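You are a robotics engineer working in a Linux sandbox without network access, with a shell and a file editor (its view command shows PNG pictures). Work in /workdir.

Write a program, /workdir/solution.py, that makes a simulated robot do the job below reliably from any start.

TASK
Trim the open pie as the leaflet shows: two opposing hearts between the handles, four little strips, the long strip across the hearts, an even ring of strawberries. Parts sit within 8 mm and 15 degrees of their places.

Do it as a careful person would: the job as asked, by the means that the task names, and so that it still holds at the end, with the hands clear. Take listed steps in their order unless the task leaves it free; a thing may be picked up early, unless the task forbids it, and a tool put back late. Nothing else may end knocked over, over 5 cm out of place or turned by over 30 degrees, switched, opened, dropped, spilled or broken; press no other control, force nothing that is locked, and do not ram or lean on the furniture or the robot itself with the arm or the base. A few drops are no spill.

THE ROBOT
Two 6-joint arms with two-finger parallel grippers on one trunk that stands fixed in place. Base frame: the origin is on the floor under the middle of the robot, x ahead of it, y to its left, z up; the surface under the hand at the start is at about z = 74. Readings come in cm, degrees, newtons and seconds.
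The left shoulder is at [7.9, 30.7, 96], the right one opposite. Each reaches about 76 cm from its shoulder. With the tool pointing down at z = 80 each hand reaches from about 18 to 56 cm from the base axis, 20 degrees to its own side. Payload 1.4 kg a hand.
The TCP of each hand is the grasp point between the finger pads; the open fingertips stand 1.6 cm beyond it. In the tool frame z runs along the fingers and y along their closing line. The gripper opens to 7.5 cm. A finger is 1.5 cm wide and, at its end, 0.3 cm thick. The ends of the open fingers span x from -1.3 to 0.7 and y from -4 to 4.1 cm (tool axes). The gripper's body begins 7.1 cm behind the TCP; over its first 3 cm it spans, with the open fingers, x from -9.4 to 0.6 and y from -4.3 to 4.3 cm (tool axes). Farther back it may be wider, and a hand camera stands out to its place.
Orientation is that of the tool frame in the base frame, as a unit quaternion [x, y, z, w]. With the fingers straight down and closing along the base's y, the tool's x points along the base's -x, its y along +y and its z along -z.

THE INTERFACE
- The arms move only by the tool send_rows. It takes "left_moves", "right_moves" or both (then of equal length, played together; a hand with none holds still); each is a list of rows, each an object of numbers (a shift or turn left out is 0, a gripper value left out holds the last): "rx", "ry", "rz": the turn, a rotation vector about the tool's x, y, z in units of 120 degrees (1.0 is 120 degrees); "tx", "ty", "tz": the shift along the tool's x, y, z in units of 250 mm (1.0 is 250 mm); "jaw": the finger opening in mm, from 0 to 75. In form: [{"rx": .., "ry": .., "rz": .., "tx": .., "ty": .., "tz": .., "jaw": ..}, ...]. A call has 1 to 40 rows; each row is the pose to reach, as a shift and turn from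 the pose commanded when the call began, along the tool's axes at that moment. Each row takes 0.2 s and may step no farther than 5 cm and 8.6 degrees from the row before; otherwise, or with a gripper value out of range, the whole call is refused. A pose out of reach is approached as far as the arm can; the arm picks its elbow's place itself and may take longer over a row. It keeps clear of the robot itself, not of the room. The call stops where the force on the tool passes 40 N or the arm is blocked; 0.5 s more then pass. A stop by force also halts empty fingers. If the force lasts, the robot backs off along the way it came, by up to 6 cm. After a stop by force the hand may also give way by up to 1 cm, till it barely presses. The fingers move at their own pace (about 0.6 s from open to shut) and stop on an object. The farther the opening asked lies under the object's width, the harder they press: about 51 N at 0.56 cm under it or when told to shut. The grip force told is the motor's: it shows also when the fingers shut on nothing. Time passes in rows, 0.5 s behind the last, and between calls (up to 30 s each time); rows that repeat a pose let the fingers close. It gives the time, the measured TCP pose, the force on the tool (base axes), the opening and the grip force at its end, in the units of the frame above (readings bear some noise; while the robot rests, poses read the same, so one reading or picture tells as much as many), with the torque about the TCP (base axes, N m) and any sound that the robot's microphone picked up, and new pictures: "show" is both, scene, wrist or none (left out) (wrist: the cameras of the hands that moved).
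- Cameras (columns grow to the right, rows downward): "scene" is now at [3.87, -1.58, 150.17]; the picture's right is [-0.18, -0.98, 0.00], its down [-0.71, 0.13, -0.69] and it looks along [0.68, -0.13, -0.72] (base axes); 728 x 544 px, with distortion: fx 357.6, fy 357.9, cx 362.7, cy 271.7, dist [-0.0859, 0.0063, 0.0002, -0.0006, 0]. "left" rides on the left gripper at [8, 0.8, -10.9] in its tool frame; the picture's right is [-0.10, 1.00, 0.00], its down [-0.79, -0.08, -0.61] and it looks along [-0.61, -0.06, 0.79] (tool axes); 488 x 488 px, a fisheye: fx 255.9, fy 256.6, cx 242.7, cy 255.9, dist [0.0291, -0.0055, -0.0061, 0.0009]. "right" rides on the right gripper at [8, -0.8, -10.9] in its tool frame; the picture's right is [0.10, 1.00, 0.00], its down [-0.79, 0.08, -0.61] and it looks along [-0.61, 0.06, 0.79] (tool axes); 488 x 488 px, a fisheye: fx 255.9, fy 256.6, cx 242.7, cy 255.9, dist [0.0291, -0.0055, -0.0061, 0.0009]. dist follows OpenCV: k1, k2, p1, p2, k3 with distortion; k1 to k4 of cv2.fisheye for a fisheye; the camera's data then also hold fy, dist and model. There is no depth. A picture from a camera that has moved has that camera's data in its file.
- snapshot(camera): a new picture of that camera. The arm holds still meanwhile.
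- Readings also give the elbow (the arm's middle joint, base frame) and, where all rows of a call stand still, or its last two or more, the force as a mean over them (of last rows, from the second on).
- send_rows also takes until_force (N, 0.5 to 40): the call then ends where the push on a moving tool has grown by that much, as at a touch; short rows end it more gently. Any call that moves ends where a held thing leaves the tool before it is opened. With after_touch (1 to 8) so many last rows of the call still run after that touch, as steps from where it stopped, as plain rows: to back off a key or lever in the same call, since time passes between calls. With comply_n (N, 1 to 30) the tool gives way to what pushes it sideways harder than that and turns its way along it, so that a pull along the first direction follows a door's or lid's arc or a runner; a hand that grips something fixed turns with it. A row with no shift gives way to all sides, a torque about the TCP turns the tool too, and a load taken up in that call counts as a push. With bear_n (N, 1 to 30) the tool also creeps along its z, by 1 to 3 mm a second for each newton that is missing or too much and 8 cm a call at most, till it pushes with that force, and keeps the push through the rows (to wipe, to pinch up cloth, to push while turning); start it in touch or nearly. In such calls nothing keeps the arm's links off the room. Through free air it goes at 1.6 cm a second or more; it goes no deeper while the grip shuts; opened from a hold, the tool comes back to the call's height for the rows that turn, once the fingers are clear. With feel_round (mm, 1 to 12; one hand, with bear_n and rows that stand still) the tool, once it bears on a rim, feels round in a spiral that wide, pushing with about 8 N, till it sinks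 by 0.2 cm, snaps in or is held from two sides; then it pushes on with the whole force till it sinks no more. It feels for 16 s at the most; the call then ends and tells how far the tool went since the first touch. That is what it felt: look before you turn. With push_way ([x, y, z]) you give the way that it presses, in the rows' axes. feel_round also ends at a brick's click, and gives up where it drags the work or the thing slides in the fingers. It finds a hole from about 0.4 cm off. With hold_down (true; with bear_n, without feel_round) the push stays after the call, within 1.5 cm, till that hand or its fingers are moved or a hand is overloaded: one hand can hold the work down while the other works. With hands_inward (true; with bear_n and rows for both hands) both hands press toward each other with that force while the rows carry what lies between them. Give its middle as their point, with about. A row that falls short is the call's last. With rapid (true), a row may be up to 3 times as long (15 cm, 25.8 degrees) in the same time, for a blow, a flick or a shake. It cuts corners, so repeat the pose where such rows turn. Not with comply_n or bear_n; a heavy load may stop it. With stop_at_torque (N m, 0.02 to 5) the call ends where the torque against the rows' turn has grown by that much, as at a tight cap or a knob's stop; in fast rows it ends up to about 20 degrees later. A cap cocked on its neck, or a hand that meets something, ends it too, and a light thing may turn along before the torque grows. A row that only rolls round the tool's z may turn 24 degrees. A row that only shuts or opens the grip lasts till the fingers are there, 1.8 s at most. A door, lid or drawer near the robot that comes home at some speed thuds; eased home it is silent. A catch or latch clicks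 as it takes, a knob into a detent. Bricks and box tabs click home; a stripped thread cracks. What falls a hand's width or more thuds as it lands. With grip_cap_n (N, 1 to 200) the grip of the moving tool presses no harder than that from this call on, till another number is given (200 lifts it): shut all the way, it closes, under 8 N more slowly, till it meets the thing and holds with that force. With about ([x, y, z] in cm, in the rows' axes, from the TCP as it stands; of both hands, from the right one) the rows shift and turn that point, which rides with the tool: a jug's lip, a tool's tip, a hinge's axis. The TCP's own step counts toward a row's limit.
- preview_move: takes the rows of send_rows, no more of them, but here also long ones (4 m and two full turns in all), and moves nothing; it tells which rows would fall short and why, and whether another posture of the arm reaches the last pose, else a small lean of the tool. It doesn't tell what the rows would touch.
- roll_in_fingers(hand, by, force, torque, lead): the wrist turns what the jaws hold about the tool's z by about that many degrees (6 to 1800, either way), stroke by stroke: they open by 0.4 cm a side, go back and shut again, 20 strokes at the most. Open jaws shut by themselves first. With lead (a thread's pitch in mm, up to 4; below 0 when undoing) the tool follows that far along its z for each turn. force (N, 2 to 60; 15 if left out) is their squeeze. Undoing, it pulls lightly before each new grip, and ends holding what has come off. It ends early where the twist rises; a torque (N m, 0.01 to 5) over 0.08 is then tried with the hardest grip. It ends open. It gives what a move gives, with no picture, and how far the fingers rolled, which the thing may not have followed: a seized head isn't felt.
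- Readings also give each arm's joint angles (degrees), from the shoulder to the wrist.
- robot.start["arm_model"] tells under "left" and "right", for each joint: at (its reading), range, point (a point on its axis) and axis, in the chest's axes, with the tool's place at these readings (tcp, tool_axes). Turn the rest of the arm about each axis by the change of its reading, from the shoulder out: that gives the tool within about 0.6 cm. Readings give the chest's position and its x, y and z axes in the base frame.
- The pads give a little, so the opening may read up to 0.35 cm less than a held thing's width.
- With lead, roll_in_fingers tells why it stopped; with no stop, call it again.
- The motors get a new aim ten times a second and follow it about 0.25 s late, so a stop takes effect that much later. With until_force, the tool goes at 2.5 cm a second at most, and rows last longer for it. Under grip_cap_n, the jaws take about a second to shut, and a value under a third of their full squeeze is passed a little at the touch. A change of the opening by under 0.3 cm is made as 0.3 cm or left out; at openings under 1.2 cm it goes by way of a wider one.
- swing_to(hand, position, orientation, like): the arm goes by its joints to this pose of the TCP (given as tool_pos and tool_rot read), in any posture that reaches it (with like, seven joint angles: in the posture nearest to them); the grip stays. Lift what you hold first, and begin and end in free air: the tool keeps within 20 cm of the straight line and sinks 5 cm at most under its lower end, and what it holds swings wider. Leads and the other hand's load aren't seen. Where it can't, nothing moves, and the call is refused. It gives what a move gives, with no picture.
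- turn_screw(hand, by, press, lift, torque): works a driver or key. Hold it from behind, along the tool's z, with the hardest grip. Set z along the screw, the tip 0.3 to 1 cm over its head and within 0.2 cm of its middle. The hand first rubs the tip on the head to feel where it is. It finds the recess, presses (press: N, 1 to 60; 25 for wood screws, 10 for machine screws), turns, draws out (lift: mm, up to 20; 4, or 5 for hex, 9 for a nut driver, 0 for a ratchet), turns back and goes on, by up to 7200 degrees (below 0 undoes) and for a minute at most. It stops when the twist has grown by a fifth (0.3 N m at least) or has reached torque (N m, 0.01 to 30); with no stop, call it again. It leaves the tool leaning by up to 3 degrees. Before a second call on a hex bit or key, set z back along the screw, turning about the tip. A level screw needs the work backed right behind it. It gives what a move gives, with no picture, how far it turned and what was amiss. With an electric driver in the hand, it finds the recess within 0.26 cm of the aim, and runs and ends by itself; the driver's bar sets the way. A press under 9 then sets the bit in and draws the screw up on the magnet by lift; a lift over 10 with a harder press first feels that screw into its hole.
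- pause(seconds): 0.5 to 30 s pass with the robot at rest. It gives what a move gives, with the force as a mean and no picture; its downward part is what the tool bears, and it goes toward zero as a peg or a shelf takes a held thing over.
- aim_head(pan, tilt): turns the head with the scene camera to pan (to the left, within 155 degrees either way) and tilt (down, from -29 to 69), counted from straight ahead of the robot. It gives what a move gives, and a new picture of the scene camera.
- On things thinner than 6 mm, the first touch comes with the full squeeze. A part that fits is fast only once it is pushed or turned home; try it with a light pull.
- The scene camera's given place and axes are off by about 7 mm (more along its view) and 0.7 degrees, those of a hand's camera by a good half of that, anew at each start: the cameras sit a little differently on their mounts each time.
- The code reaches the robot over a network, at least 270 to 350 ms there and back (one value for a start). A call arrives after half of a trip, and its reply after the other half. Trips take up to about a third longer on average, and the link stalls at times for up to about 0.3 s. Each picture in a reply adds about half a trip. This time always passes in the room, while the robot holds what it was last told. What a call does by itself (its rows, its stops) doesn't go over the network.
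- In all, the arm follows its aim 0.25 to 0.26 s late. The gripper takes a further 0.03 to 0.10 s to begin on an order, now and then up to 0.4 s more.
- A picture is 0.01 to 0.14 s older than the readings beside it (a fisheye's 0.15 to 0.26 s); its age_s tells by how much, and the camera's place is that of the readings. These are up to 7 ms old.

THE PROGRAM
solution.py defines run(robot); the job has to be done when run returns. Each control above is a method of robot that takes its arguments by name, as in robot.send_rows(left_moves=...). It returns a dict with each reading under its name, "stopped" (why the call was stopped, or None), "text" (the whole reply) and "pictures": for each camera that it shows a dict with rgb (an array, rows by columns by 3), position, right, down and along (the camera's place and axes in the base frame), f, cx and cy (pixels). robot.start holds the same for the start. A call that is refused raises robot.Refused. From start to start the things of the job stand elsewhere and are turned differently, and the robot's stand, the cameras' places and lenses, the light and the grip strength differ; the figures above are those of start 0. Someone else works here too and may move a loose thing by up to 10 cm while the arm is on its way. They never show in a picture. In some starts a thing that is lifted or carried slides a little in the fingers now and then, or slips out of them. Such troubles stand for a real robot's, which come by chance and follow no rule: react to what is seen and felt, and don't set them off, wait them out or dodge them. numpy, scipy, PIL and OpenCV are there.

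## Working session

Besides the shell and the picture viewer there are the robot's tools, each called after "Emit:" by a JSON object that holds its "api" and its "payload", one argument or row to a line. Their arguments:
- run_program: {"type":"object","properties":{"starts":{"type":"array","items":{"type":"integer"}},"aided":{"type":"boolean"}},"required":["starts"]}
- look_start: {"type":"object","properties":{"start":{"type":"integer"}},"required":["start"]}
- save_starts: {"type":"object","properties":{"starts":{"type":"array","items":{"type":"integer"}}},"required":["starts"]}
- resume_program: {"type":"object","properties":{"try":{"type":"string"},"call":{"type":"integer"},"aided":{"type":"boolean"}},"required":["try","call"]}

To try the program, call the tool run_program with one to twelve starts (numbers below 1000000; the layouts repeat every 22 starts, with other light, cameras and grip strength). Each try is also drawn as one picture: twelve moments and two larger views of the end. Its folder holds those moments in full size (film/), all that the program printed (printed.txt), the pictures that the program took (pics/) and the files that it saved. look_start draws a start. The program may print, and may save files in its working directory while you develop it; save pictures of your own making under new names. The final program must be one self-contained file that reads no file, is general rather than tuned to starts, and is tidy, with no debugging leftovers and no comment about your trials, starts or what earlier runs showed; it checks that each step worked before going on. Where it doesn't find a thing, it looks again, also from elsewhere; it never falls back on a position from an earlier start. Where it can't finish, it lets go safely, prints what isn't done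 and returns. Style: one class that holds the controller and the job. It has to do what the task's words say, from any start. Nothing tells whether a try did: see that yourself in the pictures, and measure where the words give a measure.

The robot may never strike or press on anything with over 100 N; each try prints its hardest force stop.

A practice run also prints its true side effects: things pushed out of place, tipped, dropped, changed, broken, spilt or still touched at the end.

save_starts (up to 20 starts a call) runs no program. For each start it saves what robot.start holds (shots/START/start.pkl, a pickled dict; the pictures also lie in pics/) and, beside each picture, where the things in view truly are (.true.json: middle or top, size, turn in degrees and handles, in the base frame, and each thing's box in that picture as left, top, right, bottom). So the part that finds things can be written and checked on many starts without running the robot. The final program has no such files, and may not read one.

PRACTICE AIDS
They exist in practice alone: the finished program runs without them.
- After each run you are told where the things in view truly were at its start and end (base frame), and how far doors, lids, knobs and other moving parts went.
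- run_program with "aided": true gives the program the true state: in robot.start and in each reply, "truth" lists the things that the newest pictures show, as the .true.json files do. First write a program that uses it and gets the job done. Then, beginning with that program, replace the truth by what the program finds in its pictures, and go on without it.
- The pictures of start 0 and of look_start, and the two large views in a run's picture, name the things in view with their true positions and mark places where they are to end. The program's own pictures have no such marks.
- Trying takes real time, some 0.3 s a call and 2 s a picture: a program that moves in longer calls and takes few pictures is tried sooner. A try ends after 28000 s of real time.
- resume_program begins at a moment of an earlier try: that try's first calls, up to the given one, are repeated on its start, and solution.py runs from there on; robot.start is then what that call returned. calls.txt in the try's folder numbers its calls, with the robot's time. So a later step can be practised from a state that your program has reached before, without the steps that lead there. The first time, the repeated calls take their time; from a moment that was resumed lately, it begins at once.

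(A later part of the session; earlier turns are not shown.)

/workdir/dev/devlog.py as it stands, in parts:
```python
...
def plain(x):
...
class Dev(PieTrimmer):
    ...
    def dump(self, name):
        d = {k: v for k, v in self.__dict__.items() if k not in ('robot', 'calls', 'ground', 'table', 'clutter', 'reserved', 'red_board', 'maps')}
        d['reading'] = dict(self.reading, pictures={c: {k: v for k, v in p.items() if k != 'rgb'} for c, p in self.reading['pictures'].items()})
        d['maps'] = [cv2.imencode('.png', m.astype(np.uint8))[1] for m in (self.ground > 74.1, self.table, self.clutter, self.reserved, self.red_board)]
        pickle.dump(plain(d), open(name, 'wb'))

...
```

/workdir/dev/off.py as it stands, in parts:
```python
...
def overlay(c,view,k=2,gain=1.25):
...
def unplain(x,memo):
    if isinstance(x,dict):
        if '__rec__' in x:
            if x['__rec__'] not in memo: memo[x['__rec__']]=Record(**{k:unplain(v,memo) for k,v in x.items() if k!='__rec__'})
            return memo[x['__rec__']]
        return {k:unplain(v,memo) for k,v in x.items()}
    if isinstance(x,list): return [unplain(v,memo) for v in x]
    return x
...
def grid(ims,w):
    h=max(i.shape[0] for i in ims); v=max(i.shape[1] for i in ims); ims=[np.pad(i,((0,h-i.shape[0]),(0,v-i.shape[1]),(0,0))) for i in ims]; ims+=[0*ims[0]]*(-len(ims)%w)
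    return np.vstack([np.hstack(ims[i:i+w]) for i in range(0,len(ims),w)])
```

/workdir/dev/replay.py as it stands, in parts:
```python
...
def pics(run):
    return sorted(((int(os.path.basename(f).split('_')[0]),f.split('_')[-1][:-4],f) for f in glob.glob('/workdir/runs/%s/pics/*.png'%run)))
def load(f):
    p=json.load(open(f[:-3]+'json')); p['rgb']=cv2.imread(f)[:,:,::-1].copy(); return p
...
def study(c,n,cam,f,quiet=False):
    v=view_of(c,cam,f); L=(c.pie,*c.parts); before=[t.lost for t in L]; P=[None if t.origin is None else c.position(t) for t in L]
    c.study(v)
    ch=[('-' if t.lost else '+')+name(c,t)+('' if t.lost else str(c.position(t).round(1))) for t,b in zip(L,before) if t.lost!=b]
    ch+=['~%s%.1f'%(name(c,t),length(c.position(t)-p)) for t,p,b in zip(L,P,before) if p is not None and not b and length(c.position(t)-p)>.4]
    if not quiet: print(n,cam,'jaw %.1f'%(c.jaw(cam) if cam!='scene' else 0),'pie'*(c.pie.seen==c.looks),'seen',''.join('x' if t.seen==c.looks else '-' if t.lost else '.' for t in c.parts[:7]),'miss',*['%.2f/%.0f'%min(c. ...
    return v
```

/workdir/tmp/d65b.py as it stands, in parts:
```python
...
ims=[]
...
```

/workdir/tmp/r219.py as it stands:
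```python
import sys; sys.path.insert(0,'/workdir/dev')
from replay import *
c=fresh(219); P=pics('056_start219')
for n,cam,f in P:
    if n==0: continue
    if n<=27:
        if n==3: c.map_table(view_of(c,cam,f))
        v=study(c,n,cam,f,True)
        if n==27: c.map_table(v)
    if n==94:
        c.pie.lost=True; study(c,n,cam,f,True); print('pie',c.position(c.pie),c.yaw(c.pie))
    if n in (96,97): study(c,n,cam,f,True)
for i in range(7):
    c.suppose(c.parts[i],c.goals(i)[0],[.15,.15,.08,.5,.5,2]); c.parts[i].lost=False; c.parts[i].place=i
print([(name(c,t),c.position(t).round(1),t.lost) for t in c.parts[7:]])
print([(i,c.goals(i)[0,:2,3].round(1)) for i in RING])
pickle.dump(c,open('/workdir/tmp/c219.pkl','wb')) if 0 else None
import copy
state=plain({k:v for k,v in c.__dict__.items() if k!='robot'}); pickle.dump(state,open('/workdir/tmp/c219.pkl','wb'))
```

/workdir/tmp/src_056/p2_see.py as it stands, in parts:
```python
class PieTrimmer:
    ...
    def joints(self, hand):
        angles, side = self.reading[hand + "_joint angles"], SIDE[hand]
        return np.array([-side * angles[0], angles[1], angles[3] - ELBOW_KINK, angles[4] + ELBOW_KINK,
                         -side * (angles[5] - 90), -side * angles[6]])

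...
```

```bash
cd /workdir && cat src/p4_plan.py; sed -n 440,520p runs/056_start219/calls.txt | cut -c1-160
```

```text
    # ---- Planning ----

    def heights(self, without=(), only=None, margins=MARGINS):
        """Maps of how high things stand, each grown by one of the margins."""
        heights = np.where(self.clutter, np.float32(CLUTTER), self.ground) if only is None else 0 * self.ground
        if only is None and self.pie.origin is not None:
            pie = self.pose(self.pie)
            for shape, top in ((HANDLE_SHAPES[0], HANDLE), (HANDLE_SHAPES[1], HANDLE), (SHAPES["pie"], CRUST),
                               (revolved([(0.0, 11.4)], 48), CRUST - 0.4), (revolved([(0.0, 11.0)], 48), FILLING)):
                draw(heights, apply(pie, shape), top)
        parts = [part for part in (self.resting() if only is None else only) if part not in without and not part.lost]
        for points in sorted(map(self.corners, parts), key=lambda points: points[:, Z].max()):
            draw(heights, points, points[:, Z].max())
        return [cv2.dilate(heights, disc(margin / CELL)) for margin in margins]

    def awkwardness(self, hand, tools):
        """A cost for each tool pose, from the joints' nearness to their ends; infinite if out of reach."""
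        q = self.joints_for(hand, tools)
        room = np.minimum(q - JOINT_LOW, JOINT_HIGH - q)
        room[..., 2] = np.minimum(room[..., 2], q[..., 2] + self.arm_errors(hand, self.state)[1][2] - STRAIGHTEST - 0.1)
        tilt = np.degrees(np.arccos(np.clip(-tools[..., Z, Z], -1, 1)))
        cramped = np.sum(np.maximum(1 - room / JOINT_COMFORT, 0) ** 2, -1)
        stretched = np.maximum(1 - room[..., 2] / (STRETCHED - STRAIGHTEST), 0)
        costs = 1.5 * cramped + 4.0 * stretched + (tilt / 45) ** 2 + (q[..., 5] / 180) ** 2
        platform = length(np.maximum(apply(tools, HAND_CORNERS)[..., ::2] - PLATFORM_EDGE, 0)).min(-1) - PLATFORM_ROOM
        return np.where(np.minimum(room.min(-1), platform) > 0, costs + np.maximum(1 - platform / 3, 0), np.inf)

    def pose_costs(self, hand, tools, jaw, maps):
        """How hard it is for the hand to come down to each of these poses; infinite where it can't."""
        costs = self.awkwardness(hand, tools)
        able = np.isfinite(costs)
        if able.any():
            ends, body = (apply(tools[able], points) for points in hand_points(jaw))
            blocked = (clearance(ends, maps[0]) < -0.1) | (clearance(body, maps[2]) < 0.25)
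            tight = (0.7 * (clearance(ends, maps[1]) < -0.1) + 0.2 * (clearance(ends, maps[2]) < -0.1)
                     + np.maximum(1.5 - clearance(body, maps[2]), 0))
            above = np.minimum(self.awkwardness(hand, backed(tools[able], HOVER)),
                               self.awkwardness(hand, backed(tools[able], HOVER / 2)) + 2.0)
            costs[able] = np.where(blocked, np.inf, np.maximum(costs[able], above) + tight)
        return costs

    def hold_costs(self, hand, holds, poses, maps):
        """The cost of each hold for each of a thing's poses."""
        return np.array([hold.cost + self.pose_costs(hand, poses @ hold.tool, hold.jaw, maps) for hold in holds])

    def free_spots(self, thing, lean):
        """Poses in which a thing could be put down for a while: by spot, by turn, and all those alike."""
        taken = self.heights(without=[thing])[0] > BOARD + 0.1
        edges = cv2.morphologyEx(self.ground, cv2.MORPH_GRADIENT, disc(1)) > 0
        room = CELL * ndimage.distance_transform_edt(self.table & ~taken & ~self.reserved)
        level = CELL * ndimage.distance_transform_edt(~edges)
        size = length(SHAPES[thing.kind][:, :2]).max()
        spots = np.c_[tuple(combinations(np.arange(31.0, 62.0, 3.5), np.arange(-58.0, 45.0, 3.5)))]
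        spots = spots[(room[cells(spots)] > size + 2.8) & (level[cells(spots)] > size + 1.0)]
        spots = spots[np.argsort(length(spots - self.position(thing)[:2]))][::len(spots) // 60 + 1]
        yaws = np.arange(0, 360 if lean else SYMMETRY[thing.kind], 15.0)
        poses = np.array([resting_pose(thing.kind, spot, self.ground[cells(spot)], yaws, lean) for spot in spots])
        poses = poses.reshape(-1, 4, 4)
        return poses[:, None] if lean else alike(thing.kind, poses)

    def spot_costs(self, thing, spots):
        """The cost of putting a thing on these spots: for the way there, for the reach, and for showing poorly."""
        outlying = np.maximum(np.min(self.reaches(spots), 0) - 46.0, 0)
        faint = (thing.kind == "berry") * self.red_board[cells(spots)]
        return 0.015 * length(spots - self.position(thing)) + 0.06 * outlying + 2.0 * faint

    def plan(self, thing, goals, relay=False, holds=None):
        """The best move that brings a thing to one of the goals or, with relay, to a spot on the way there."""
        lying = self.is_lying(thing)
        holds, maps = holds or holds_for(thing.kind, lying), self.heights(without=[thing])
        starts, ends = alike(thing.kind, self.pose(thing)), goals[None]
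        take = {hand: self.hold_costs(hand, holds, starts, maps) for hand in HANDS}
        if not goals.size or not np.isfinite(list(take.values())).any():
            return None
        if relay:
            ends = self.free_spots(thing, LYING_TILT * lying)
        put = {hand: np.full((len(holds),) + ends.shape[:2], np.inf) for hand in HANDS}
        onward = np.full(len(ends), np.inf if relay else 0.0)
        for hand in HANDS if ends.size else ():
            finish = self.hold_costs(hand, holds, goals, maps).min(1) if relay else np.full(len(holds), np.inf)
            useful = np.flatnonzero(np.isfinite(np.minimum(take[hand].min(1), finish)))
            if len(useful):
                put[hand][useful] = self.hold_costs(hand, [holds[k] for k in useful], ends, maps)
            onward = np.minimum(onward, (put[hand].min(2) + finish[:, None]).min(0) + RELAY_COST)
        carry = self.spot_costs(thing, ends[..., :3, 3])
        variety = min(thing.setbacks, 3) * np.random.default_rng(thing.setbacks).random(len(holds))
        best = None
        for hand in HANDS if ends.size else ():
            costs = (take[hand].min(1) + variety)[:, None, None] + put[hand] + onward[:, None] + carry
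            k, end, like = np.unravel_index(np.argmin(costs), costs.shape)
            if np.isfinite(costs[k, end, like]) and (best is None or costs[k, end, like] + thing.setbacks < best.cost):
                best = Record(thing=thing, hand=hand, hold=holds[k], start=starts[np.argmin(take[hand][k])],
                              goal=ends[end, like], cost=costs[k, end, like] + thing.setbacks)
        return best

    def best_move(self, things, goals_of):
        """The easiest move that brings one of the things to its goals, or nearer to them."""
        moves = [self.plan(thing, goals_of(thing)) for thing in things]
        cheapest = min((move.cost for move in moves if move), default=np.inf)
        for thing in sorted(things, key=lambda thing: thing.setbacks) if cheapest > RELAY_COST + 2 else ():
            moves.append(self.plan(thing, goals_of(thing), relay=True))
            if moves[-1]:
                break
        return min(filter(None, moves), key=lambda move: move.cost, default=None)

    def plan_stroke(self, berry):
        """The best way to draw a far berry nearer, with the side of the shut fingers laid on its top."""
        spot, points = self.position(berry), self.corners(berry)
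        hand, top = self.nearer_hand(spot), points[points[:, Z] > points[:, Z].max() - 0.05].mean(0)
        aside, tilt, side, beyond, stroke = combinations(np.arange(-30, 31, 5), [66, 69, 72], [-1, 1],
                                                         [0.7, 1.2, 2.0], [2.5, 5.0])
        heading, maps = bearing(spot - arm_base(hand)) + aside, self.heights(without=[berry])
        tools = (shift(top) @ hand_turn(heading, tilt, 90.0 * side)
                 @ shift(np.c_[0 * side + 0.1, side * (0.3 + 0.26 * beyond), beyond - 1.6]))
        ways = shift(-stroke[:, None] * turn(Z, heading)[:, :3, X])
        costs = np.maximum(*(self.pose_costs(hand, poses, 0.0, maps) for poses in (tools, ways @ tools)))
        costs[clearance(apply(ways, points), maps[0]) < -0.3] = np.inf
        costs += abs(aside) / 20 - beyond - stroke / 2
        best = np.argmin(costs)
        if np.isfinite(costs[best]):
            return Record(thing=berry, hand=hand, hold=None, tool=shift(-spot) @ tools[best], way=ways[best])
        return None

    def move_aside(self, things):
        """The easiest move that takes one of the things to a free spot; for a berry any hold will do."""
        for thing in sorted(things, key=lambda thing: (thing.setbacks, self.position(thing)[X])):
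            spots = self.free_spots(thing, LYING_TILT * self.is_lying(thing)).reshape(-1, 4, 4)
            move = self.plan(thing, spots)
            if move is None and thing.kind == "berry":
                holds = rough_holds(self.is_lying(thing))
                costs = self.hold_costs(self.nearer_hand(self.position(thing)), holds,
                                        alike("berry", self.pose(thing)), self.heights(without=[thing]))
                move = self.plan(thing, spots, holds=[holds[k] for k in np.argsort(costs.min(1))[:20]])
            if move:
                return move
        return None
440 1239.7 s send_rows
441 1243.0 s send_rows
442 1247.7 s send_rows
443 1252.0 s send_rows
444 1257.5 s send_rows
445 1260.8 s send_rows
446 1265.1 s send_rows
447 1268.6 s send_rows
448 1274.2 s send_rows
449 1278.3 s send_rows
450 1282.6 s send_rows
451 1285.7 s send_rows
452 1291.8 s send_rows
453 1296.0 s send_rows
454 1300.3 s send_rows
455 1304.8 s send_rows
456 1308.9 s send_rows
457 1310.6 s aim_head
458 1312.5 s aim_head
459 1314.7 s aim_head
460 1319.2 s send_rows
461 1323.7 s send_rows
462 1329.3 s send_rows
463 1335.2 s send_rows
464 1338.5 s send_rows
465 1342.7 s send_rows
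466 1346.3 s send_rows
467 1350.8 s send_rows
468 1354.3 s send_rows
469 1359.3 s send_rows
470 1363.6 s send_rows
471 1369.0 s send_rows
472 1372.4 s send_rows
473 1376.7 s send_rows
474 1380.0 s send_rows
475 1385.5 s send_rows
476 1389.6 s send_rows
477 1393.9 s send_rows
478 1397.8 s send_rows
479 1401.6 s send_rows
480 1406.2 s send_rows
481 1410.3 s send_rows
482 1412.0 s aim_head
483 1413.9 s aim_head
484 1416.1 s aim_head
485 1420.6 s send_rows
486 1425.1 s send_rows
487 1430.7 s send_rows
488 1436.7 s send_rows
489 1440.1 s send_rows
490 1444.2 s send_rows
491 1447.8 s send_rows
492 1452.2 s send_rows
493 1455.7 s send_rows
494 1460.5 s send_rows
495 1464.7 s send_rows
496 1470.2 s send_rows
497 1473.5 s send_rows
498 1477.8 s send_rows
499 1481.2 s send_rows
500 1486.7 s send_rows
501 1490.7 s send_rows
502 1495.0 s send_rows
503 1498.8 s send_rows
504 1502.7 s send_rows
505 1507.3 s send_rows
506 1511.4 s send_rows
507 1513.0 s aim_head
508 1514.9 s aim_head
509 1517.1 s aim_head
510 1521.7 s send_rows
511 1526.1 s send_rows
512 1531.8 s send_rows
513 1537.8 s send_rows
514 1541.1 s send_rows
515 1545.2 s send_rows
516 1548.8 s send_rows
517 1553.1 s send_rows
518 1556.7 s send_rows
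519 1561.5 s send_rows
520 1565.8 s send_rows
```

```bash
cd /workdir && python tmp/r219.py 2>&1 | tail -5; cat > tmp/r219b.py <<'E'
import sys; sys.path.insert(0,'/workdir/dev')
from replay import *
d=unplain(pickle.load(open('/workdir/tmp/c219.pkl','rb')),{}); c=object.__new__(PieTrimmer); c.__dict__.update(d); c.robot=None
P=pics('056_start219')
of=PieTrimmer.fit
def fit(self,view,thing):
    r=of(self,view,thing)
    if thing is self.parts[6] and not getattr(self,'_s',0): self._s=1; print('     long: shown %.2f misfit %.2f surprise %.1f doubts %d'%(r.shown,r.misfit,r.surprise,thing.doubts))
    return r
PieTrimmer.fit=fit
for n,cam,f in P:
    if 232<=n<=480:
        c._s=0; study(c,n,cam,f)
E
timeout 550 python tmp/r219b.py 2>&1 | paste - - | cut -c1-230
```

```text
pie [46.39 -4.51 74.  ] 90.38496432704525
[('be7', array([ 41.5, -47.2,  75.7]), False), ('be8', array([ 54.6, -39.5,  76.5]), False), ('be9', array([ 40.1, -31.4,  75.7]), False), ('be10', array([ 67.4, -31.2,  75.7]), False), ('be11', array([ 34.5, -26.5,  75.7]), False), ('be12', array([ 59.8, -47.3,  76.5]), False), ('be13', array([ 61.4, -40.9,  76.5]), False), ('be14', array([ 72.3, -26.7,  75.7]), False), ('be15', array([ 42.4, -25.5,  75.7]), False), ('be16', array([ 59.5, -57.3,  75.7]), False)]
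[(7, array([46.3,  4.5])), (8, array([41. ,  2.7])), (9, array([37.8, -1.8])), (10, array([37.8, -7.3])), (11, array([ 41.2, -11.8])), (12, array([ 46.5, -13.5])), (13, array([ 51.7, -11.7])), (14, array([55. , -7.2])), (15, array([54.9, -1.6])), (16, array([51.6,  2.8]))]
     long: shown 0.23 misfit 0.16 surprise 0.4 doubts 0	232 left jaw 1.8 pie seen xxxxxx. miss 0.25/0 0.04/1 0.04/0
     long: shown 0.05 misfit 1.00 surprise 0.0 doubts 0	235 right jaw 4.2 pie seen xx.x.x. miss 0.22/2 0.13/1 0.05/0
     long: shown 0.00 misfit 1.00 surprise 0.0 doubts 0	237 right jaw 4.2 pie seen ...x.x. miss 0.23/1 0.14/1 0.06/0
     long: shown 0.05 misfit 1.00 surprise 0.0 doubts 0	243 right jaw 2.8 pie seen xx.x.x. miss 0.22/2 0.12/1 0.05/0 -be15
     long: shown 0.33 misfit 0.03 surprise 0.8 doubts 0	244 right jaw 2.8 pie seen xxx.x.x miss 0.24/2 0.10/0 0.07/0
     long: shown 0.33 misfit 0.29 surprise 0.7 doubts 0	245 right jaw 2.8 pie seen xxx.x.x miss 0.25/2 0.09/0 0.09/0
     long: shown 0.33 misfit 0.18 surprise 0.5 doubts 0	249 right jaw 3.6 pie seen xxx.x.x miss 0.24/2 0.09/0 0.09/0
     long: shown 0.00 misfit 1.00 surprise 0.0 doubts 0	251 right jaw 4.2  seen ....... miss 0.24/2 0.09/0 0.09/0
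     long: shown 0.00 misfit 1.00 surprise 0.0 doubts 0	252 right jaw 4.2  seen ....... miss 0.24/2 0.09/0 0.09/0
     long: shown 0.00 misfit 1.00 surprise 0.0 doubts 0	259 right jaw 2.8  seen ....... miss 0.24/2 0.09/0 0.09/0 -be8 -be13
     long: shown 0.33 misfit 0.14 surprise 0.6 doubts 0	260 right jaw 2.9 pie seen xxx.x.x miss 0.25/2 0.09/0 0.10/0 +be13[ 61.5 -41.1  76.5]
     long: shown 0.35 misfit 0.11 surprise 0.5 doubts 0	261 right jaw 2.9 pie seen xxx.x.x miss 0.25/2 0.09/0 0.11/0 +be15[ 67.  -13.8  75.2]
     long: shown 0.33 misfit 0.19 surprise 0.5 doubts 0	265 right jaw 3.6 pie seen xxx.x.x miss 0.25/1 0.09/0 0.11/1 -be15
     long: shown 0.03 misfit 1.00 surprise 0.0 doubts 0	266 right jaw 4.2 pie seen x.xxx.. miss 0.25/2 0.08/0 0.11/1
     long: shown 0.05 misfit 1.00 surprise 0.0 doubts 0	267 right jaw 4.2 pie seen x.x.x.. miss 0.25/2 0.08/0 0.11/1 +be15[68.7 17.  75.2]
     long: shown 0.00 misfit 1.00 surprise 0.0 doubts 0	278 right jaw 2.7 pie seen x.xxx.. miss 0.25/2 0.08/0 0.11/1 -be9
     long: shown 0.20 misfit 0.03 surprise 0.4 doubts 0	280 right jaw 2.7 pie seen xxxxxx. miss 0.26/2 0.07/0 0.10/1 +be8[54.9 -7.1 80. ] +be9[54.6 -1.5 80. ]
     long: shown 0.17 misfit 1.00 surprise 0.0 doubts 0	281 right jaw 2.6 pie seen xxxxxx. miss 0.26/2 0.07/0 0.10/1
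     long: shown 0.23 misfit 0.11 surprise 1.3 doubts 0	284 right jaw 3.5 pie seen xxxxxx. miss 0.27/2 0.07/0 0.10/1
     long: shown 0.00 misfit 1.00 surprise 0.0 doubts 0	285 right jaw 4.1  seen ....... miss 0.27/2 0.07/0 0.10/1
     long: shown 0.00 misfit 1.00 surprise 0.0 doubts 0	286 right jaw 4.1  seen ....... miss 0.27/2 0.07/0 0.10/1
     long: shown 0.00 misfit 1.00 surprise 0.0 doubts 0	291 right jaw 2.7  seen ....... miss 0.27/2 0.07/0 0.10/1
     long: shown 0.25 misfit 0.09 surprise 2.3 doubts 0	292 right jaw 2.7 pie seen xxx.x.. miss 0.26/2 0.07/0 0.11/1
     long: shown 0.30 misfit 0.06 surprise 0.3 doubts 0	294 right jaw 2.8 pie seen xxx.xx. miss 0.26/2 0.07/0 0.10/1
     long: shown 0.30 misfit 0.08 surprise 0.6 doubts 0	299 right jaw 3.6 pie seen xxx.xx. miss 0.26/2 0.07/0 0.10/1
     long: shown 0.00 misfit 1.00 surprise 0.0 doubts 0	301 right jaw 4.2  seen ....... miss 0.26/2 0.07/0 0.10/1
     long: shown 0.00 misfit 1.00 surprise 0.0 doubts 0	302 right jaw 4.2  seen ....... miss 0.26/2 0.07/0 0.10/1 -be13
     long: shown 0.00 misfit 1.00 surprise 0.0 doubts 0	307 right jaw 2.9  seen ....... miss 0.26/2 0.07/0 0.10/1 -be7
     long: shown 0.07 misfit 1.00 surprise 0.0 doubts 0	309 right jaw 2.8 pie seen xx.x.x. miss 0.25/2 0.07/1 0.10/1
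     long: shown 0.00 misfit 1.00 surprise 0.0 doubts 0	310 right jaw 2.8 pie seen x..xxx. miss 0.25/2 0.07/1 0.10/1
     long: shown 0.03 misfit 1.00 surprise 0.0 doubts 0	315 right jaw 3.6 pie seen xxxxxx. miss 0.25/2 0.07/1 0.10/1
     long: shown 0.20 misfit 1.00 surprise 0.0 doubts 0	316 right jaw 4.2 pie seen xxxxxx. miss 0.26/2 0.06/1 0.10/1 +be13[66.9 20.3 75.2]
     long: shown 0.12 misfit 1.00 surprise 0.0 doubts 0	317 right jaw 4.2  seen .xxx.x. miss 0.26/2 0.06/1 0.10/1
     long: shown 0.20 misfit 1.00 surprise 0.0 doubts 0	322 right jaw 2.9 pie seen xxxxxx. miss 0.26/2 0.06/1 0.10/1 -be11
     long: shown 0.28 misfit 0.12 surprise 1.8 doubts 0	323 right jaw 2.8 pie seen xxxxxx. miss 0.26/2 0.06/1 0.10/0 +be7[ 46.2 -13.3  80. ] +be11[51.6  3.2 80. ]
     long: shown 0.28 misfit 0.17 surprise 0.9 doubts 0	325 right jaw 2.9 pie seen xxxxxx. miss 0.26/2 0.06/1 0.11/0
     long: shown 0.28 misfit 0.17 surprise 0.9 doubts 0	329 right jaw 3.6 pie seen xxxxxx. miss 0.26/2 0.05/1 0.11/0
     long: shown 0.20 misfit 0.07 surprise 0.6 doubts 0	330 right jaw 5.1 pie seen xxxxxx. miss 0.26/2 0.05/1 0.11/0 -be8
     long: shown 0.12 misfit 1.00 surprise 0.0 doubts 0	333 scene jaw 0.0 pie seen xxxxxx. miss 0.27/2 0.05/1 0.10/0 -be15
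     long: shown 0.17 misfit 1.00 surprise 0.0 doubts 0	334 scene jaw 0.0 pie seen xxxxxx. miss 0.27/2 0.05/1 0.10/0
     long: shown 0.12 misfit 1.00 surprise 0.0 doubts 0	335 scene jaw 0.0 pie seen xxxxxx. miss 0.27/2 0.05/1 0.09/0 -be13
     long: shown 0.00 misfit 1.00 surprise 0.0 doubts 0	337 left jaw 5.0  seen ....... miss 0.27/2 0.05/1 0.09/0
     long: shown 0.00 misfit 1.00 surprise 0.0 doubts 0	338 left jaw 5.1 pie seen x.xx.x. miss 0.26/2 0.05/1 0.09/0
     long: shown 0.15 misfit 1.00 surprise 0.0 doubts 0	342 right jaw 5.1 pie seen xxxxxx. miss 0.26/2 0.05/1 0.09/0 +be8[ 51.1 -11.9  80. ]
     long: shown 0.28 misfit 0.11 surprise 0.4 doubts 0	343 right jaw 5.1 pie seen xxxxx.. miss 0.26/2 0.05/1 0.09/1
     long: shown 0.00 misfit 1.00 surprise 0.0 doubts 0	344 right jaw 5.1  seen ....... miss 0.26/2 0.05/1 0.09/1
     long: shown 0.00 misfit 1.00 surprise 0.0 doubts 0	346 right jaw 5.1  seen ....... miss 0.26/2 0.05/1 0.09/1
     long: shown 0.23 misfit 0.20 surprise 1.0 doubts 0	347 right jaw 5.1 pie seen xxxxxx. miss 0.26/2 0.05/1 0.09/0
     long: shown 0.00 misfit 1.00 surprise 0.0 doubts 0	348 right jaw 5.1 pie seen ..x.... miss 0.26/2 0.05/1 0.09/1
     long: shown 0.28 misfit 0.21 surprise 1.2 doubts 0	349 right jaw 5.1 pie seen xxxx.x. miss 0.26/2 0.05/1 0.09/1
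     long: shown 0.25 misfit 0.05 surprise 1.6 doubts 0	350 right jaw 5.1 pie seen xxx.x.. miss 0.26/2 0.05/1 0.09/1
     long: shown 0.07 misfit 1.00 surprise 0.0 doubts 0	353 left jaw 5.1 pie seen xxxx.x. miss 0.25/2 0.05/1 0.08/0
     long: shown 0.00 misfit 1.00 surprise 0.0 doubts 0	354 left jaw 5.0 pie seen ....x.. miss 0.25/2 0.05/1 0.08/0
     long: shown 0.00 misfit 1.00 surprise 0.0 doubts 0	355 left jaw 5.0  seen ....... miss 0.25/2 0.05/1 0.08/0
     long: shown 0.00 misfit 1.00 surprise 0.0 doubts 0	357 left jaw 5.1  seen ....... miss 0.25/2 0.05/1 0.08/0
     long: shown 0.25 misfit 0.16 surprise 2.3 doubts 0	360 right jaw 3.6 pie seen xxxxxx. miss 0.25/2 0.05/1 0.08/0
     long: shown 0.28 misfit 0.09 surprise 0.2 doubts 0	361 right jaw 3.6 pie seen xxxxxx. miss 0.25/2 0.05/1 0.08/0
     long: shown 0.25 misfit 0.11 surprise 0.5 doubts 0	370 right jaw 2.7 pie seen xxxxxx. miss 0.26/2 0.05/1 0.08/0
     long: shown 0.30 misfit 0.10 surprise 1.3 doubts 0	371 right jaw 2.7 pie seen xxxxxx. miss 0.26/2 0.05/1 0.08/0 +be15[55.3 -6.6 80. ] ~be84.0
     long: shown 0.33 misfit 0.17 surprise 1.2 doubts 0	372 right jaw 2.8 pie seen xxxxx.x miss 0.26/2 0.05/1 0.07/0 +be13[ 60.3 -15.2  75.2]
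     long: shown 0.33 misfit 0.20 surprise 1.2 doubts 0	377 right jaw 3.5 pie seen xxxxxxx miss 0.26/2 0.05/1 0.07/0
     long: shown 0.17 misfit 1.00 surprise 0.0 doubts 0	378 right jaw 4.2 pie seen xxxxxx. miss 0.26/2 0.05/1 0.07/0 ~be81.1
     long: shown 0.17 misfit 1.00 surprise 0.0 doubts 0	379 right jaw 4.2 pie seen xxxxxx. miss 0.26/2 0.05/1 0.07/0
     long: shown 0.25 misfit 0.08 surprise 0.4 doubts 0	380 right jaw 5.1 pie seen xxxxxx. miss 0.26/2 0.05/1 0.07/0 ~be1310.1
     long: shown 0.15 misfit 1.00 surprise 0.0 doubts 0	383 scene jaw 0.0 pie seen xxxxxx. miss 0.26/2 0.05/1 0.06/0
     long: shown 0.17 misfit 1.00 surprise 0.0 doubts 0	384 scene jaw 0.0 pie seen xxxxxx. miss 0.26/2 0.05/1 0.06/0
     long: shown 0.12 misfit 1.00 surprise 0.0 doubts 0	385 scene jaw 0.0 pie seen xxxxxx. miss 0.26/2 0.05/1 0.06/0
     long: shown 0.17 misfit 1.00 surprise 0.0 doubts 0	387 right jaw 5.1 pie seen xxxxxx. miss 0.26/2 0.05/0 0.06/0
     long: shown 0.33 misfit 0.14 surprise 0.7 doubts 0	388 right jaw 5.1 pie seen xxxxxxx miss 0.26/2 0.05/1 0.06/1
     long: shown 0.00 misfit 1.00 surprise 0.0 doubts 0	389 right jaw 5.1  seen ....... miss 0.26/2 0.05/1 0.06/1
     long: shown 0.00 misfit 1.00 surprise 0.0 doubts 0	390 right jaw 5.1  seen ....... miss 0.26/2 0.05/1 0.06/1
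     long: shown 0.23 misfit 0.06 surprise 0.7 doubts 0	391 right jaw 5.1 pie seen xxxxxx. miss 0.26/2 0.05/1 0.06/1
     long: shown 0.00 misfit 1.00 surprise 0.0 doubts 0	392 right jaw 5.1  seen ..x.... miss 0.26/2 0.05/1 0.06/1
     long: shown 0.20 misfit 1.00 surprise 0.0 doubts 0	393 right jaw 4.1 pie seen xxxxxx. miss 0.26/2 0.05/0 0.06/1
     long: shown 0.23 misfit 0.08 surprise 0.3 doubts 0	394 right jaw 4.1 pie seen xxxxxx. miss 0.26/2 0.05/0 0.06/1
     long: shown 0.23 misfit 0.04 surprise 0.6 doubts 0	395 right jaw 5.1 pie seen xxxxxx. miss 0.26/2 0.05/0 0.06/1
     long: shown 0.17 misfit 1.00 surprise 0.0 doubts 0	396 right jaw 3.6 pie seen xxxxxx. miss 0.26/2 0.05/0 0.06/1
     long: shown 0.20 misfit 1.00 surprise 0.0 doubts 0	398 right jaw 3.5 pie seen xxxxxx. miss 0.26/2 0.05/0 0.06/1
     long: shown 0.17 misfit 1.00 surprise 0.0 doubts 0	406 right jaw 2.8 pie seen xxxxxx. miss 0.26/2 0.04/0 0.06/1
     long: shown 0.30 misfit 0.05 surprise 0.5 doubts 0	407 right jaw 2.8 pie seen xxxxxx. miss 0.26/2 0.04/0 0.06/1
     long: shown 0.30 misfit 0.02 surprise 1.3 doubts 0	408 right jaw 2.9 pie seen xxxxxx. miss 0.26/2 0.04/0 0.06/1
     long: shown 0.33 misfit 0.05 surprise 0.5 doubts 0	412 right jaw 3.6 pie seen xxxxxxx miss 0.26/2 0.04/0 0.07/1 -be15
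     long: shown 0.28 misfit 1.00 surprise 0.0 doubts 0	413 right jaw 3.6  seen ....... miss 0.26/2 0.04/0 0.07/1 +be15[ 50.4 -12.1  80. ]
     long: shown 0.30 misfit 0.24 surprise 0.8 doubts 0	414 right jaw 3.6 pie seen xxxxxx. miss 0.26/2 0.04/0 0.07/1
     long: shown 0.30 misfit 1.00 surprise 0.0 doubts 0	415 right jaw 3.6  seen ....... miss 0.26/2 0.04/0 0.07/1 ~be101.7 ~be1518.1
     long: shown 0.62 misfit 1.00 surprise 0.0 doubts 0	429 right jaw 2.7  seen --x.x.. miss 0.26/2 0.04/0 0.07/1 -he0 -he1 -be7 -be9 ~li28.4 ~li45.0 ~be733.4 ~be828.9 ~be937.5 ~be1111.3
     long: shown 0.00 misfit 1.00 surprise 0.0 doubts 1	430 right jaw 2.8  seen --..... miss 0.26/2 0.04/0 0.07/1 -be11
     long: shown 0.00 misfit 1.00 surprise 0.0 doubts 1	431 right jaw 2.8  seen --..... miss 0.26/2 0.04/0 0.07/1 +be11[30.5 12.8 75.2]
     long: shown 0.00 misfit 1.00 surprise 0.0 doubts 1	435 right jaw 3.6 pie seen --..... miss 0.26/2 0.04/0 0.07/1 ~be110.8
     long: shown 1.00 misfit 0.68 surprise 0.1 doubts 1	436 right jaw 5.2 pie seen xx.x.x- miss 0.26/2 0.04/0 0.07/1 +he0[46.8 -7.3 78.7] +he1[46.4 -1.6 78.7] -lo6 +be7[ 46.4 -13.2  80. ] ~be130.6 ~be151.1
     long: shown 0.23 misfit 0.05 surprise 0.0 doubts 2	437 right jaw 5.2 pie seen xx.xxx- miss 0.26/2 0.04/0 0.07/0 ~li42.5
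     long: shown 0.25 misfit 0.06 surprise 1.3 doubts 2	438 right jaw 5.1 pie seen xx.xxx- miss 0.26/2 0.04/0 0.07/1 +be9[55.  -1.4 80. ]
     long: shown 0.17 misfit 1.00 surprise 0.0 doubts 2	442 scene jaw 0.0 pie seen xx.xxx- miss 0.26/2 0.04/0 0.06/1
     long: shown 0.17 misfit 1.00 surprise 0.0 doubts 2	443 scene jaw 0.0 pie seen xx.xxx- miss 0.26/2 0.04/0 0.06/1
     long: shown 0.15 misfit 1.00 surprise 0.0 doubts 2	444 scene jaw 0.0 pie seen xx.xxx- miss 0.26/2 0.04/0 0.06/1
     long: shown 0.20 misfit 0.06 surprise 0.5 doubts 2	446 right jaw 5.1 pie seen xxxxxx- miss 0.27/2 0.04/0 0.06/1 ~li29.4
     long: shown 0.25 misfit 0.08 surprise 0.2 doubts 2	447 right jaw 5.1 pie seen xxxxxx- miss 0.26/2 0.05/0 0.06/1
     long: shown 0.00 misfit 1.00 surprise 0.0 doubts 2	448 right jaw 5.1  seen ......- miss 0.26/2 0.05/0 0.06/1
     long: shown 0.00 misfit 1.00 surprise 0.0 doubts 2	449 right jaw 5.1  seen ......- miss 0.26/2 0.05/0 0.06/1 -be8 ~be101.6
     long: shown 0.15 misfit 1.00 surprise 0.0 doubts 2	450 right jaw 5.1 pie seen xxxxxx- miss 0.26/2 0.05/0 0.06/1
     long: shown 0.00 misfit 1.00 surprise 0.0 doubts 2	451 right jaw 5.1 pie seen ....x.- miss 0.26/2 0.04/0 0.06/1
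     long: shown 0.28 misfit 0.07 surprise 0.6 doubts 2	452 right jaw 5.2 pie seen xx.xxx- miss 0.26/2 0.04/0 0.06/1
     long: shown 0.20 misfit 0.05 surprise 2.2 doubts 2	453 right jaw 5.1 pie seen xxx.x.- miss 0.26/2 0.04/0 0.06/1 +be8[51.6  3.1 80. ]
     long: shown 0.07 misfit 1.00 surprise 0.0 doubts 2	456 left jaw 5.0 pie seen xx.xxx- miss 0.26/2 0.05/0 0.06/1
     long: shown 0.00 misfit 1.00 surprise 0.0 doubts 2	457 left jaw 5.0 pie seen ..x...- miss 0.26/2 0.05/0 0.06/0
     long: shown 0.00 misfit 1.00 surprise 0.0 doubts 2	459 left jaw 5.0  seen ......- miss 0.26/2 0.05/0 0.06/0
     long: shown 0.00 misfit 1.00 surprise 0.0 doubts 2	460 left jaw 5.2  seen ......- miss 0.26/2 0.05/0 0.06/0
     long: shown 0.15 misfit 1.00 surprise 0.0 doubts 2	463 right jaw 4.1 pie seen xxxxx.- miss 0.26/2 0.05/0 0.06/0
     long: shown 0.15 misfit 1.00 surprise 0.0 doubts 2	464 right jaw 4.1 pie seen xxxxx.- miss 0.26/2 0.05/0 0.06/0
     long: shown 0.17 misfit 1.00 surprise 0.0 doubts 2	470 right jaw 2.8 pie seen xxxxx.- miss 0.26/2 0.05/0 0.06/0
     long: shown 0.00 misfit 1.00 surprise 0.0 doubts 2	471 right jaw 2.8 pie seen ....x.- miss 0.26/2 0.05/0 0.06/0
     long: shown 0.00 misfit 1.00 surprise 0.0 doubts 2	472 right jaw 2.8  seen ......- miss 0.26/2 0.05/0 0.06/0
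     long: shown 0.00 misfit 1.00 surprise 0.0 doubts 2	473 right jaw 2.8 pie seen ......- miss 0.26/2 0.05/0 0.06/0
     long: shown 0.00 misfit 1.00 surprise 0.0 doubts 2	476 right jaw 3.6 pie seen ....x.- miss 0.26/2 0.05/0 0.06/0
     long: shown 0.28 misfit 0.04 surprise 0.1 doubts 2	477 right jaw 5.1 pie seen xxxxxx- miss 0.26/2 0.05/0 0.06/0 -be13
     long: shown 0.20 misfit 1.00 surprise 0.0 doubts 2	478 right jaw 5.1 pie seen xxxxxx- miss 0.27/2 0.05/0 0.06/0
     long: shown 0.25 misfit 0.05 surprise 0.1 doubts 2	480 right jaw 5.1 pie seen xxxxxx- miss 0.27/2 0.05/0 0.06/0
```

```bash
cd /workdir && cat > tmp/r219c.py <<'E'
import sys; sys.path.insert(0,'/workdir/dev')
from replay import *
d=unplain(pickle.load(open('/workdir/tmp/c219.pkl','rb')),{}); c=object.__new__(PieTrimmer); c.__dict__.update(d); c.robot=None
P=pics('056_start219'); ims=[]
for n,cam,f in P:
    if 232<=n<=437:
        if n==413: pickle.dump(plain({k:v for k,v in c.__dict__.items() if k!='robot'}),open('/workdir/tmp/c219_413.pkl','wb'))
        v=study(c,n,cam,f,n<412)
        if n in (412,413,415,429,435,436):
            im=np.ascontiguousarray(overlay(c,v,1)); cv2.putText(im,str(n),(5,25),0,.8,(255,255,0),2); ims.append(im); print(n,c.joints('right').round(0))
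cv2.imwrite('tmp/o.png',grid(ims,3)[...,::-1])
E
python tmp/r219c.py
```

```text
412 right jaw 3.6 pie seen xxxxxxx miss 0.26/2 0.04/0 0.07/1 -be15
412 [43. 39. 67. 38.  6.  9.]
413 right jaw 3.6  seen ....... miss 0.26/2 0.04/0 0.07/1 +be15[ 50.4 -12.1  80. ]
413 [24. 64. 18. 82.  4. 20.]
414 right jaw 3.6 pie seen xxxxxx. miss 0.26/2 0.04/0 0.07/1
415 right jaw 3.6  seen ....... miss 0.26/2 0.04/0 0.07/1 ~be101.7 ~be1518.1
415 [23. 65. 24. 77.  3. 19.]
429 right jaw 2.7  seen --x.x.. miss 0.26/2 0.04/0 0.07/1 -he0 -he1 -be7 -be9 ~li28.4 ~li45.0 ~be733.4 ~be828.9 ~be937.5 ~be1111.3
429 [23. 66. 18. 83.  3. 20.]
430 right jaw 2.8  seen --..... miss 0.26/2 0.04/0 0.07/1 -be11
431 right jaw 2.8  seen --..... miss 0.26/2 0.04/0 0.07/1 +be11[30.5 12.8 75.2]
435 right jaw 3.6 pie seen --..... miss 0.26/2 0.04/0 0.07/1 ~be110.8
435 [ 61.  52.  52.  60.  -3. -15.]
436 right jaw 5.2 pie seen xx.x.x- miss 0.26/2 0.04/0 0.07/1 +he0[46.8 -7.3 78.7] +he1[46.4 -1.6 78.7] -lo6 +be7[ 46.4 -13.2  80. ] ~be130.6 ~be151.1
436 [35. 42. 54. 64. -0. -1.]
437 right jaw 5.2 pie seen xx.xxx- miss 0.26/2 0.04/0 0.07/0 ~li42.5[ WARN:0@35.558] global loadsave.cpp:1063 imwrite_ Unsupported depth image for selected encoder is fallbacked to CV_8U.
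```

View /workdir/tmp/o.png

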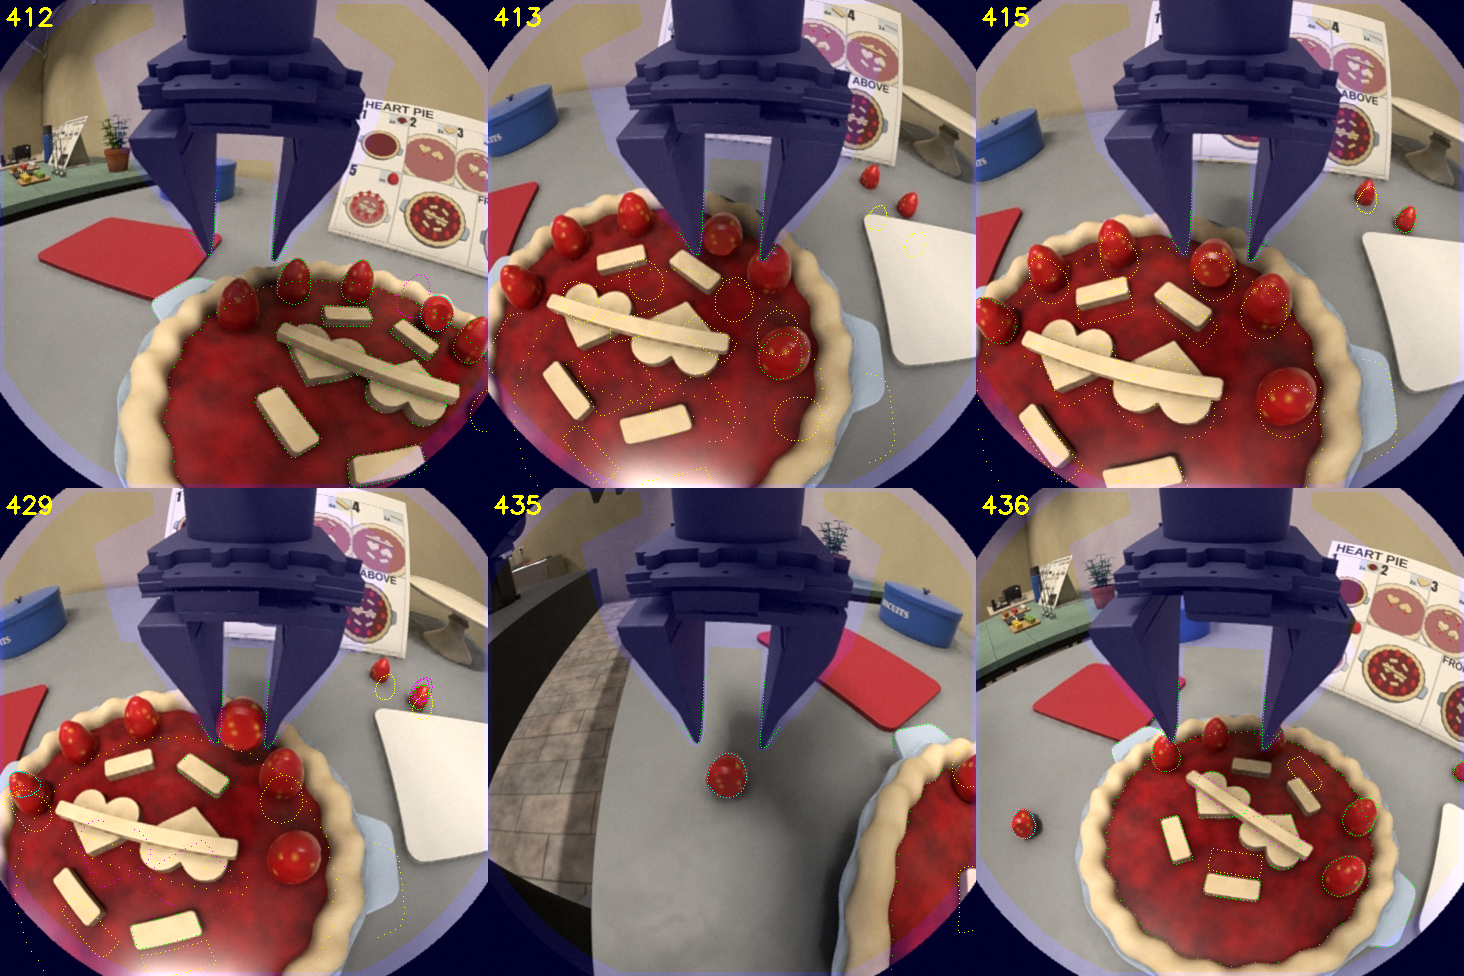

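```bash
cd /workdir && python - <<'E'
import json,glob,numpy as np
for n in (408,412,413,414,415,429,430,431,435):
    j=json.load(open(glob.glob('runs/056_start219/pics/%d_right.json'%n)[0]))
    print(n,{k:(np.round(v,2).tolist() if k in('position','along','age_s') else '') for k,v in j.items() if k in('position','along','age_s')}, list(j.keys()) if n==408 else '')
E
awk '$4!="pause"{n++; if(n>=406&&n<=437) print n,$0, $2-p} {p=$2}' runs/056_start219/calls.txt; head -5 runs/056_start219/calls.txt; ls runs/056_start219/pics | head -8
```

```text
408 {'position': [35.11, -2.33, 87.35], 'along': [0.78, 0.56, -0.29], 'age_s': 0.21} ['position', 'right', 'down', 'along', 'f', 'cx', 'cy', 'fy', 'dist', 'model', 'age_s']
412 {'position': [35.28, -2.23, 91.24], 'along': [0.78, 0.56, -0.29], 'age_s': 0.2} 
413 {'position': [44.04, -9.84, 94.85], 'along': [0.8, 0.14, -0.58], 'age_s': 0.2} 
414 {'position': [44.08, -10.19, 90.55], 'along': [0.78, 0.13, -0.62], 'age_s': 0.2} 
415 {'position': [44.27, -10.32, 92.08], 'along': [0.79, 0.13, -0.6], 'age_s': 0.2} 
429 {'position': [44.01, -10.48, 93.6], 'along': [0.77, 0.12, -0.62], 'age_s': 0.22} 
430 {'position': [28.59, 2.8, 90.07], 'along': [0.14, 0.8, -0.59], 'age_s': 0.2} 
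431 {'position': [28.24, 2.7, 86.29], 'along': [0.14, 0.79, -0.6], 'age_s': 0.21} 
435 {'position': [28.82, 2.56, 90.13], 'along': [0.15, 0.79, -0.59], 'age_s': 0.21} 
406 450 1282.6 s send_rows 4.3
407 451 1285.7 s send_rows 3.1
408 452 1291.8 s send_rows 6.1
409 453 1296.0 s send_rows 4.2
410 454 1300.3 s send_rows 4.3
411 455 1304.8 s send_rows 4.5
412 456 1308.9 s send_rows 4.1
413 457 1310.6 s aim_head 1.7
414 458 1312.5 s aim_head 1.9
415 459 1314.7 s aim_head 2.2
416 460 1319.2 s send_rows 4.5
417 461 1323.7 s send_rows 4.5
418 462 1329.3 s send_rows 5.6
419 463 1335.2 s send_rows 5.9
420 464 1338.5 s send_rows 3.3
421 465 1342.7 s send_rows 4.2
422 466 1346.3 s send_rows 3.6
423 467 1350.8 s send_rows 4.5
424 468 1354.3 s send_rows 3.5
425 469 1359.3 s send_rows 5
426 470 1363.6 s send_rows 4.3
427 471 1369.0 s send_rows 5.4
428 472 1372.4 s send_rows 3.4
429 473 1376.7 s send_rows 4.3
430 474 1380.0 s send_rows 3.3
431 475 1385.5 s send_rows 5.5
432 476 1389.6 s send_rows 4.1
433 477 1393.9 s send_rows 4.3
434 478 1397.8 s send_rows 3.9
435 479 1401.6 s send_rows 3.8
436 480 1406.2 s send_rows 4.6
437 481 1410.3 s send_rows 4.1
1 2.0 s swing_to
2 3.4 s swing_to
3 4.8 s aim_head
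4 14.6 s send_rows
5 19.5 s send_rows
000_left.json
000_left.png
000_right.json
000_right.png
000_scene.json
000_scene.png
003_scene.json
003_scene.png
```

```bash
cd /workdir && grep aim_head runs/056_start219/calls.txt | awk '{printf "%s ",$1}'; echo; ls runs/056_start219/pics/*scene.png | sed 's/.*\///;s/_scene.png//' | sort -n | tr '\n' ' '; echo; awk '{if($1>=420&&$1<=452) print $0, $2-p; p=$2}' runs/056_start219/calls.txt; ls runs/056_start219/pics/*.png | sed 's/.*\///' | sort -n | awk -F_ '$1>400&&$1<445' | tr '\n' ' '
```

```text
3 18 70 288 289 290 335 336 337 391 392 393 430 431 432 457 458 459 482 483 484 507 508 509 532 533 534 577 614 621 622 623 646 647 648 673 674 675 695 696 697 741 779 805 810 811 812 832 833 834 854 855 856 876 877 878 923 
000 003 027 094 333 334 335 383 384 385 442 443 444 483 484 485 511 512 513 537 538 539 563 564 565 589 590 591 635 673 680 681 682 705 706 707 733 734 735 755 756 757 802 840 866 871 872 873 893 894 895 915 916 917 937 938 939 984 
420 1169.4 s send_rows 2.7
421 1171.8 s send_rows 2.4
422 1173.9 s send_rows 2.1
423 1175.4 s send_rows 1.5
424 1178.1 s send_rows 2.7
425 1182.4 s send_rows 4.3
426 1186.1 s send_rows 3.7
427 1189.8 s send_rows 3.7
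428 1194.2 s send_rows 4.4
429 1198.3 s send_rows 4.1
430 1199.9 s aim_head 1.6
431 1201.8 s aim_head 1.9
432 1204.0 s aim_head 2.2
433 1208.6 s send_rows 4.6
434 1213.1 s send_rows 4.5
435 1218.5 s send_rows 5.4
436 1224.3 s send_rows 5.8
437 1227.6 s send_rows 3.3
438 1231.8 s send_rows 4.2
439 1235.3 s send_rows 3.5
440 1239.7 s send_rows 4.4
441 1243.0 s send_rows 3.3
442 1247.7 s send_rows 4.7
443 1252.0 s send_rows 4.3
444 1257.5 s send_rows 5.5
445 1260.8 s send_rows 3.3
446 1265.1 s send_rows 4.3
447 1268.6 s send_rows 3.5
448 1274.2 s send_rows 5.6
449 1278.3 s send_rows 4.1
450 1282.6 s send_rows 4.3
451 1285.7 s send_rows 3.1
452 1291.8 s send_rows 6.1
406_right.png 407_right.png 408_right.png 412_right.png 413_right.png 414_right.png 415_right.png 429_right.png 430_right.png 431_right.png 435_right.png 436_right.png 437_right.png 438_right.png 442_scene.png 443_scene.png 444_scene.png 
```

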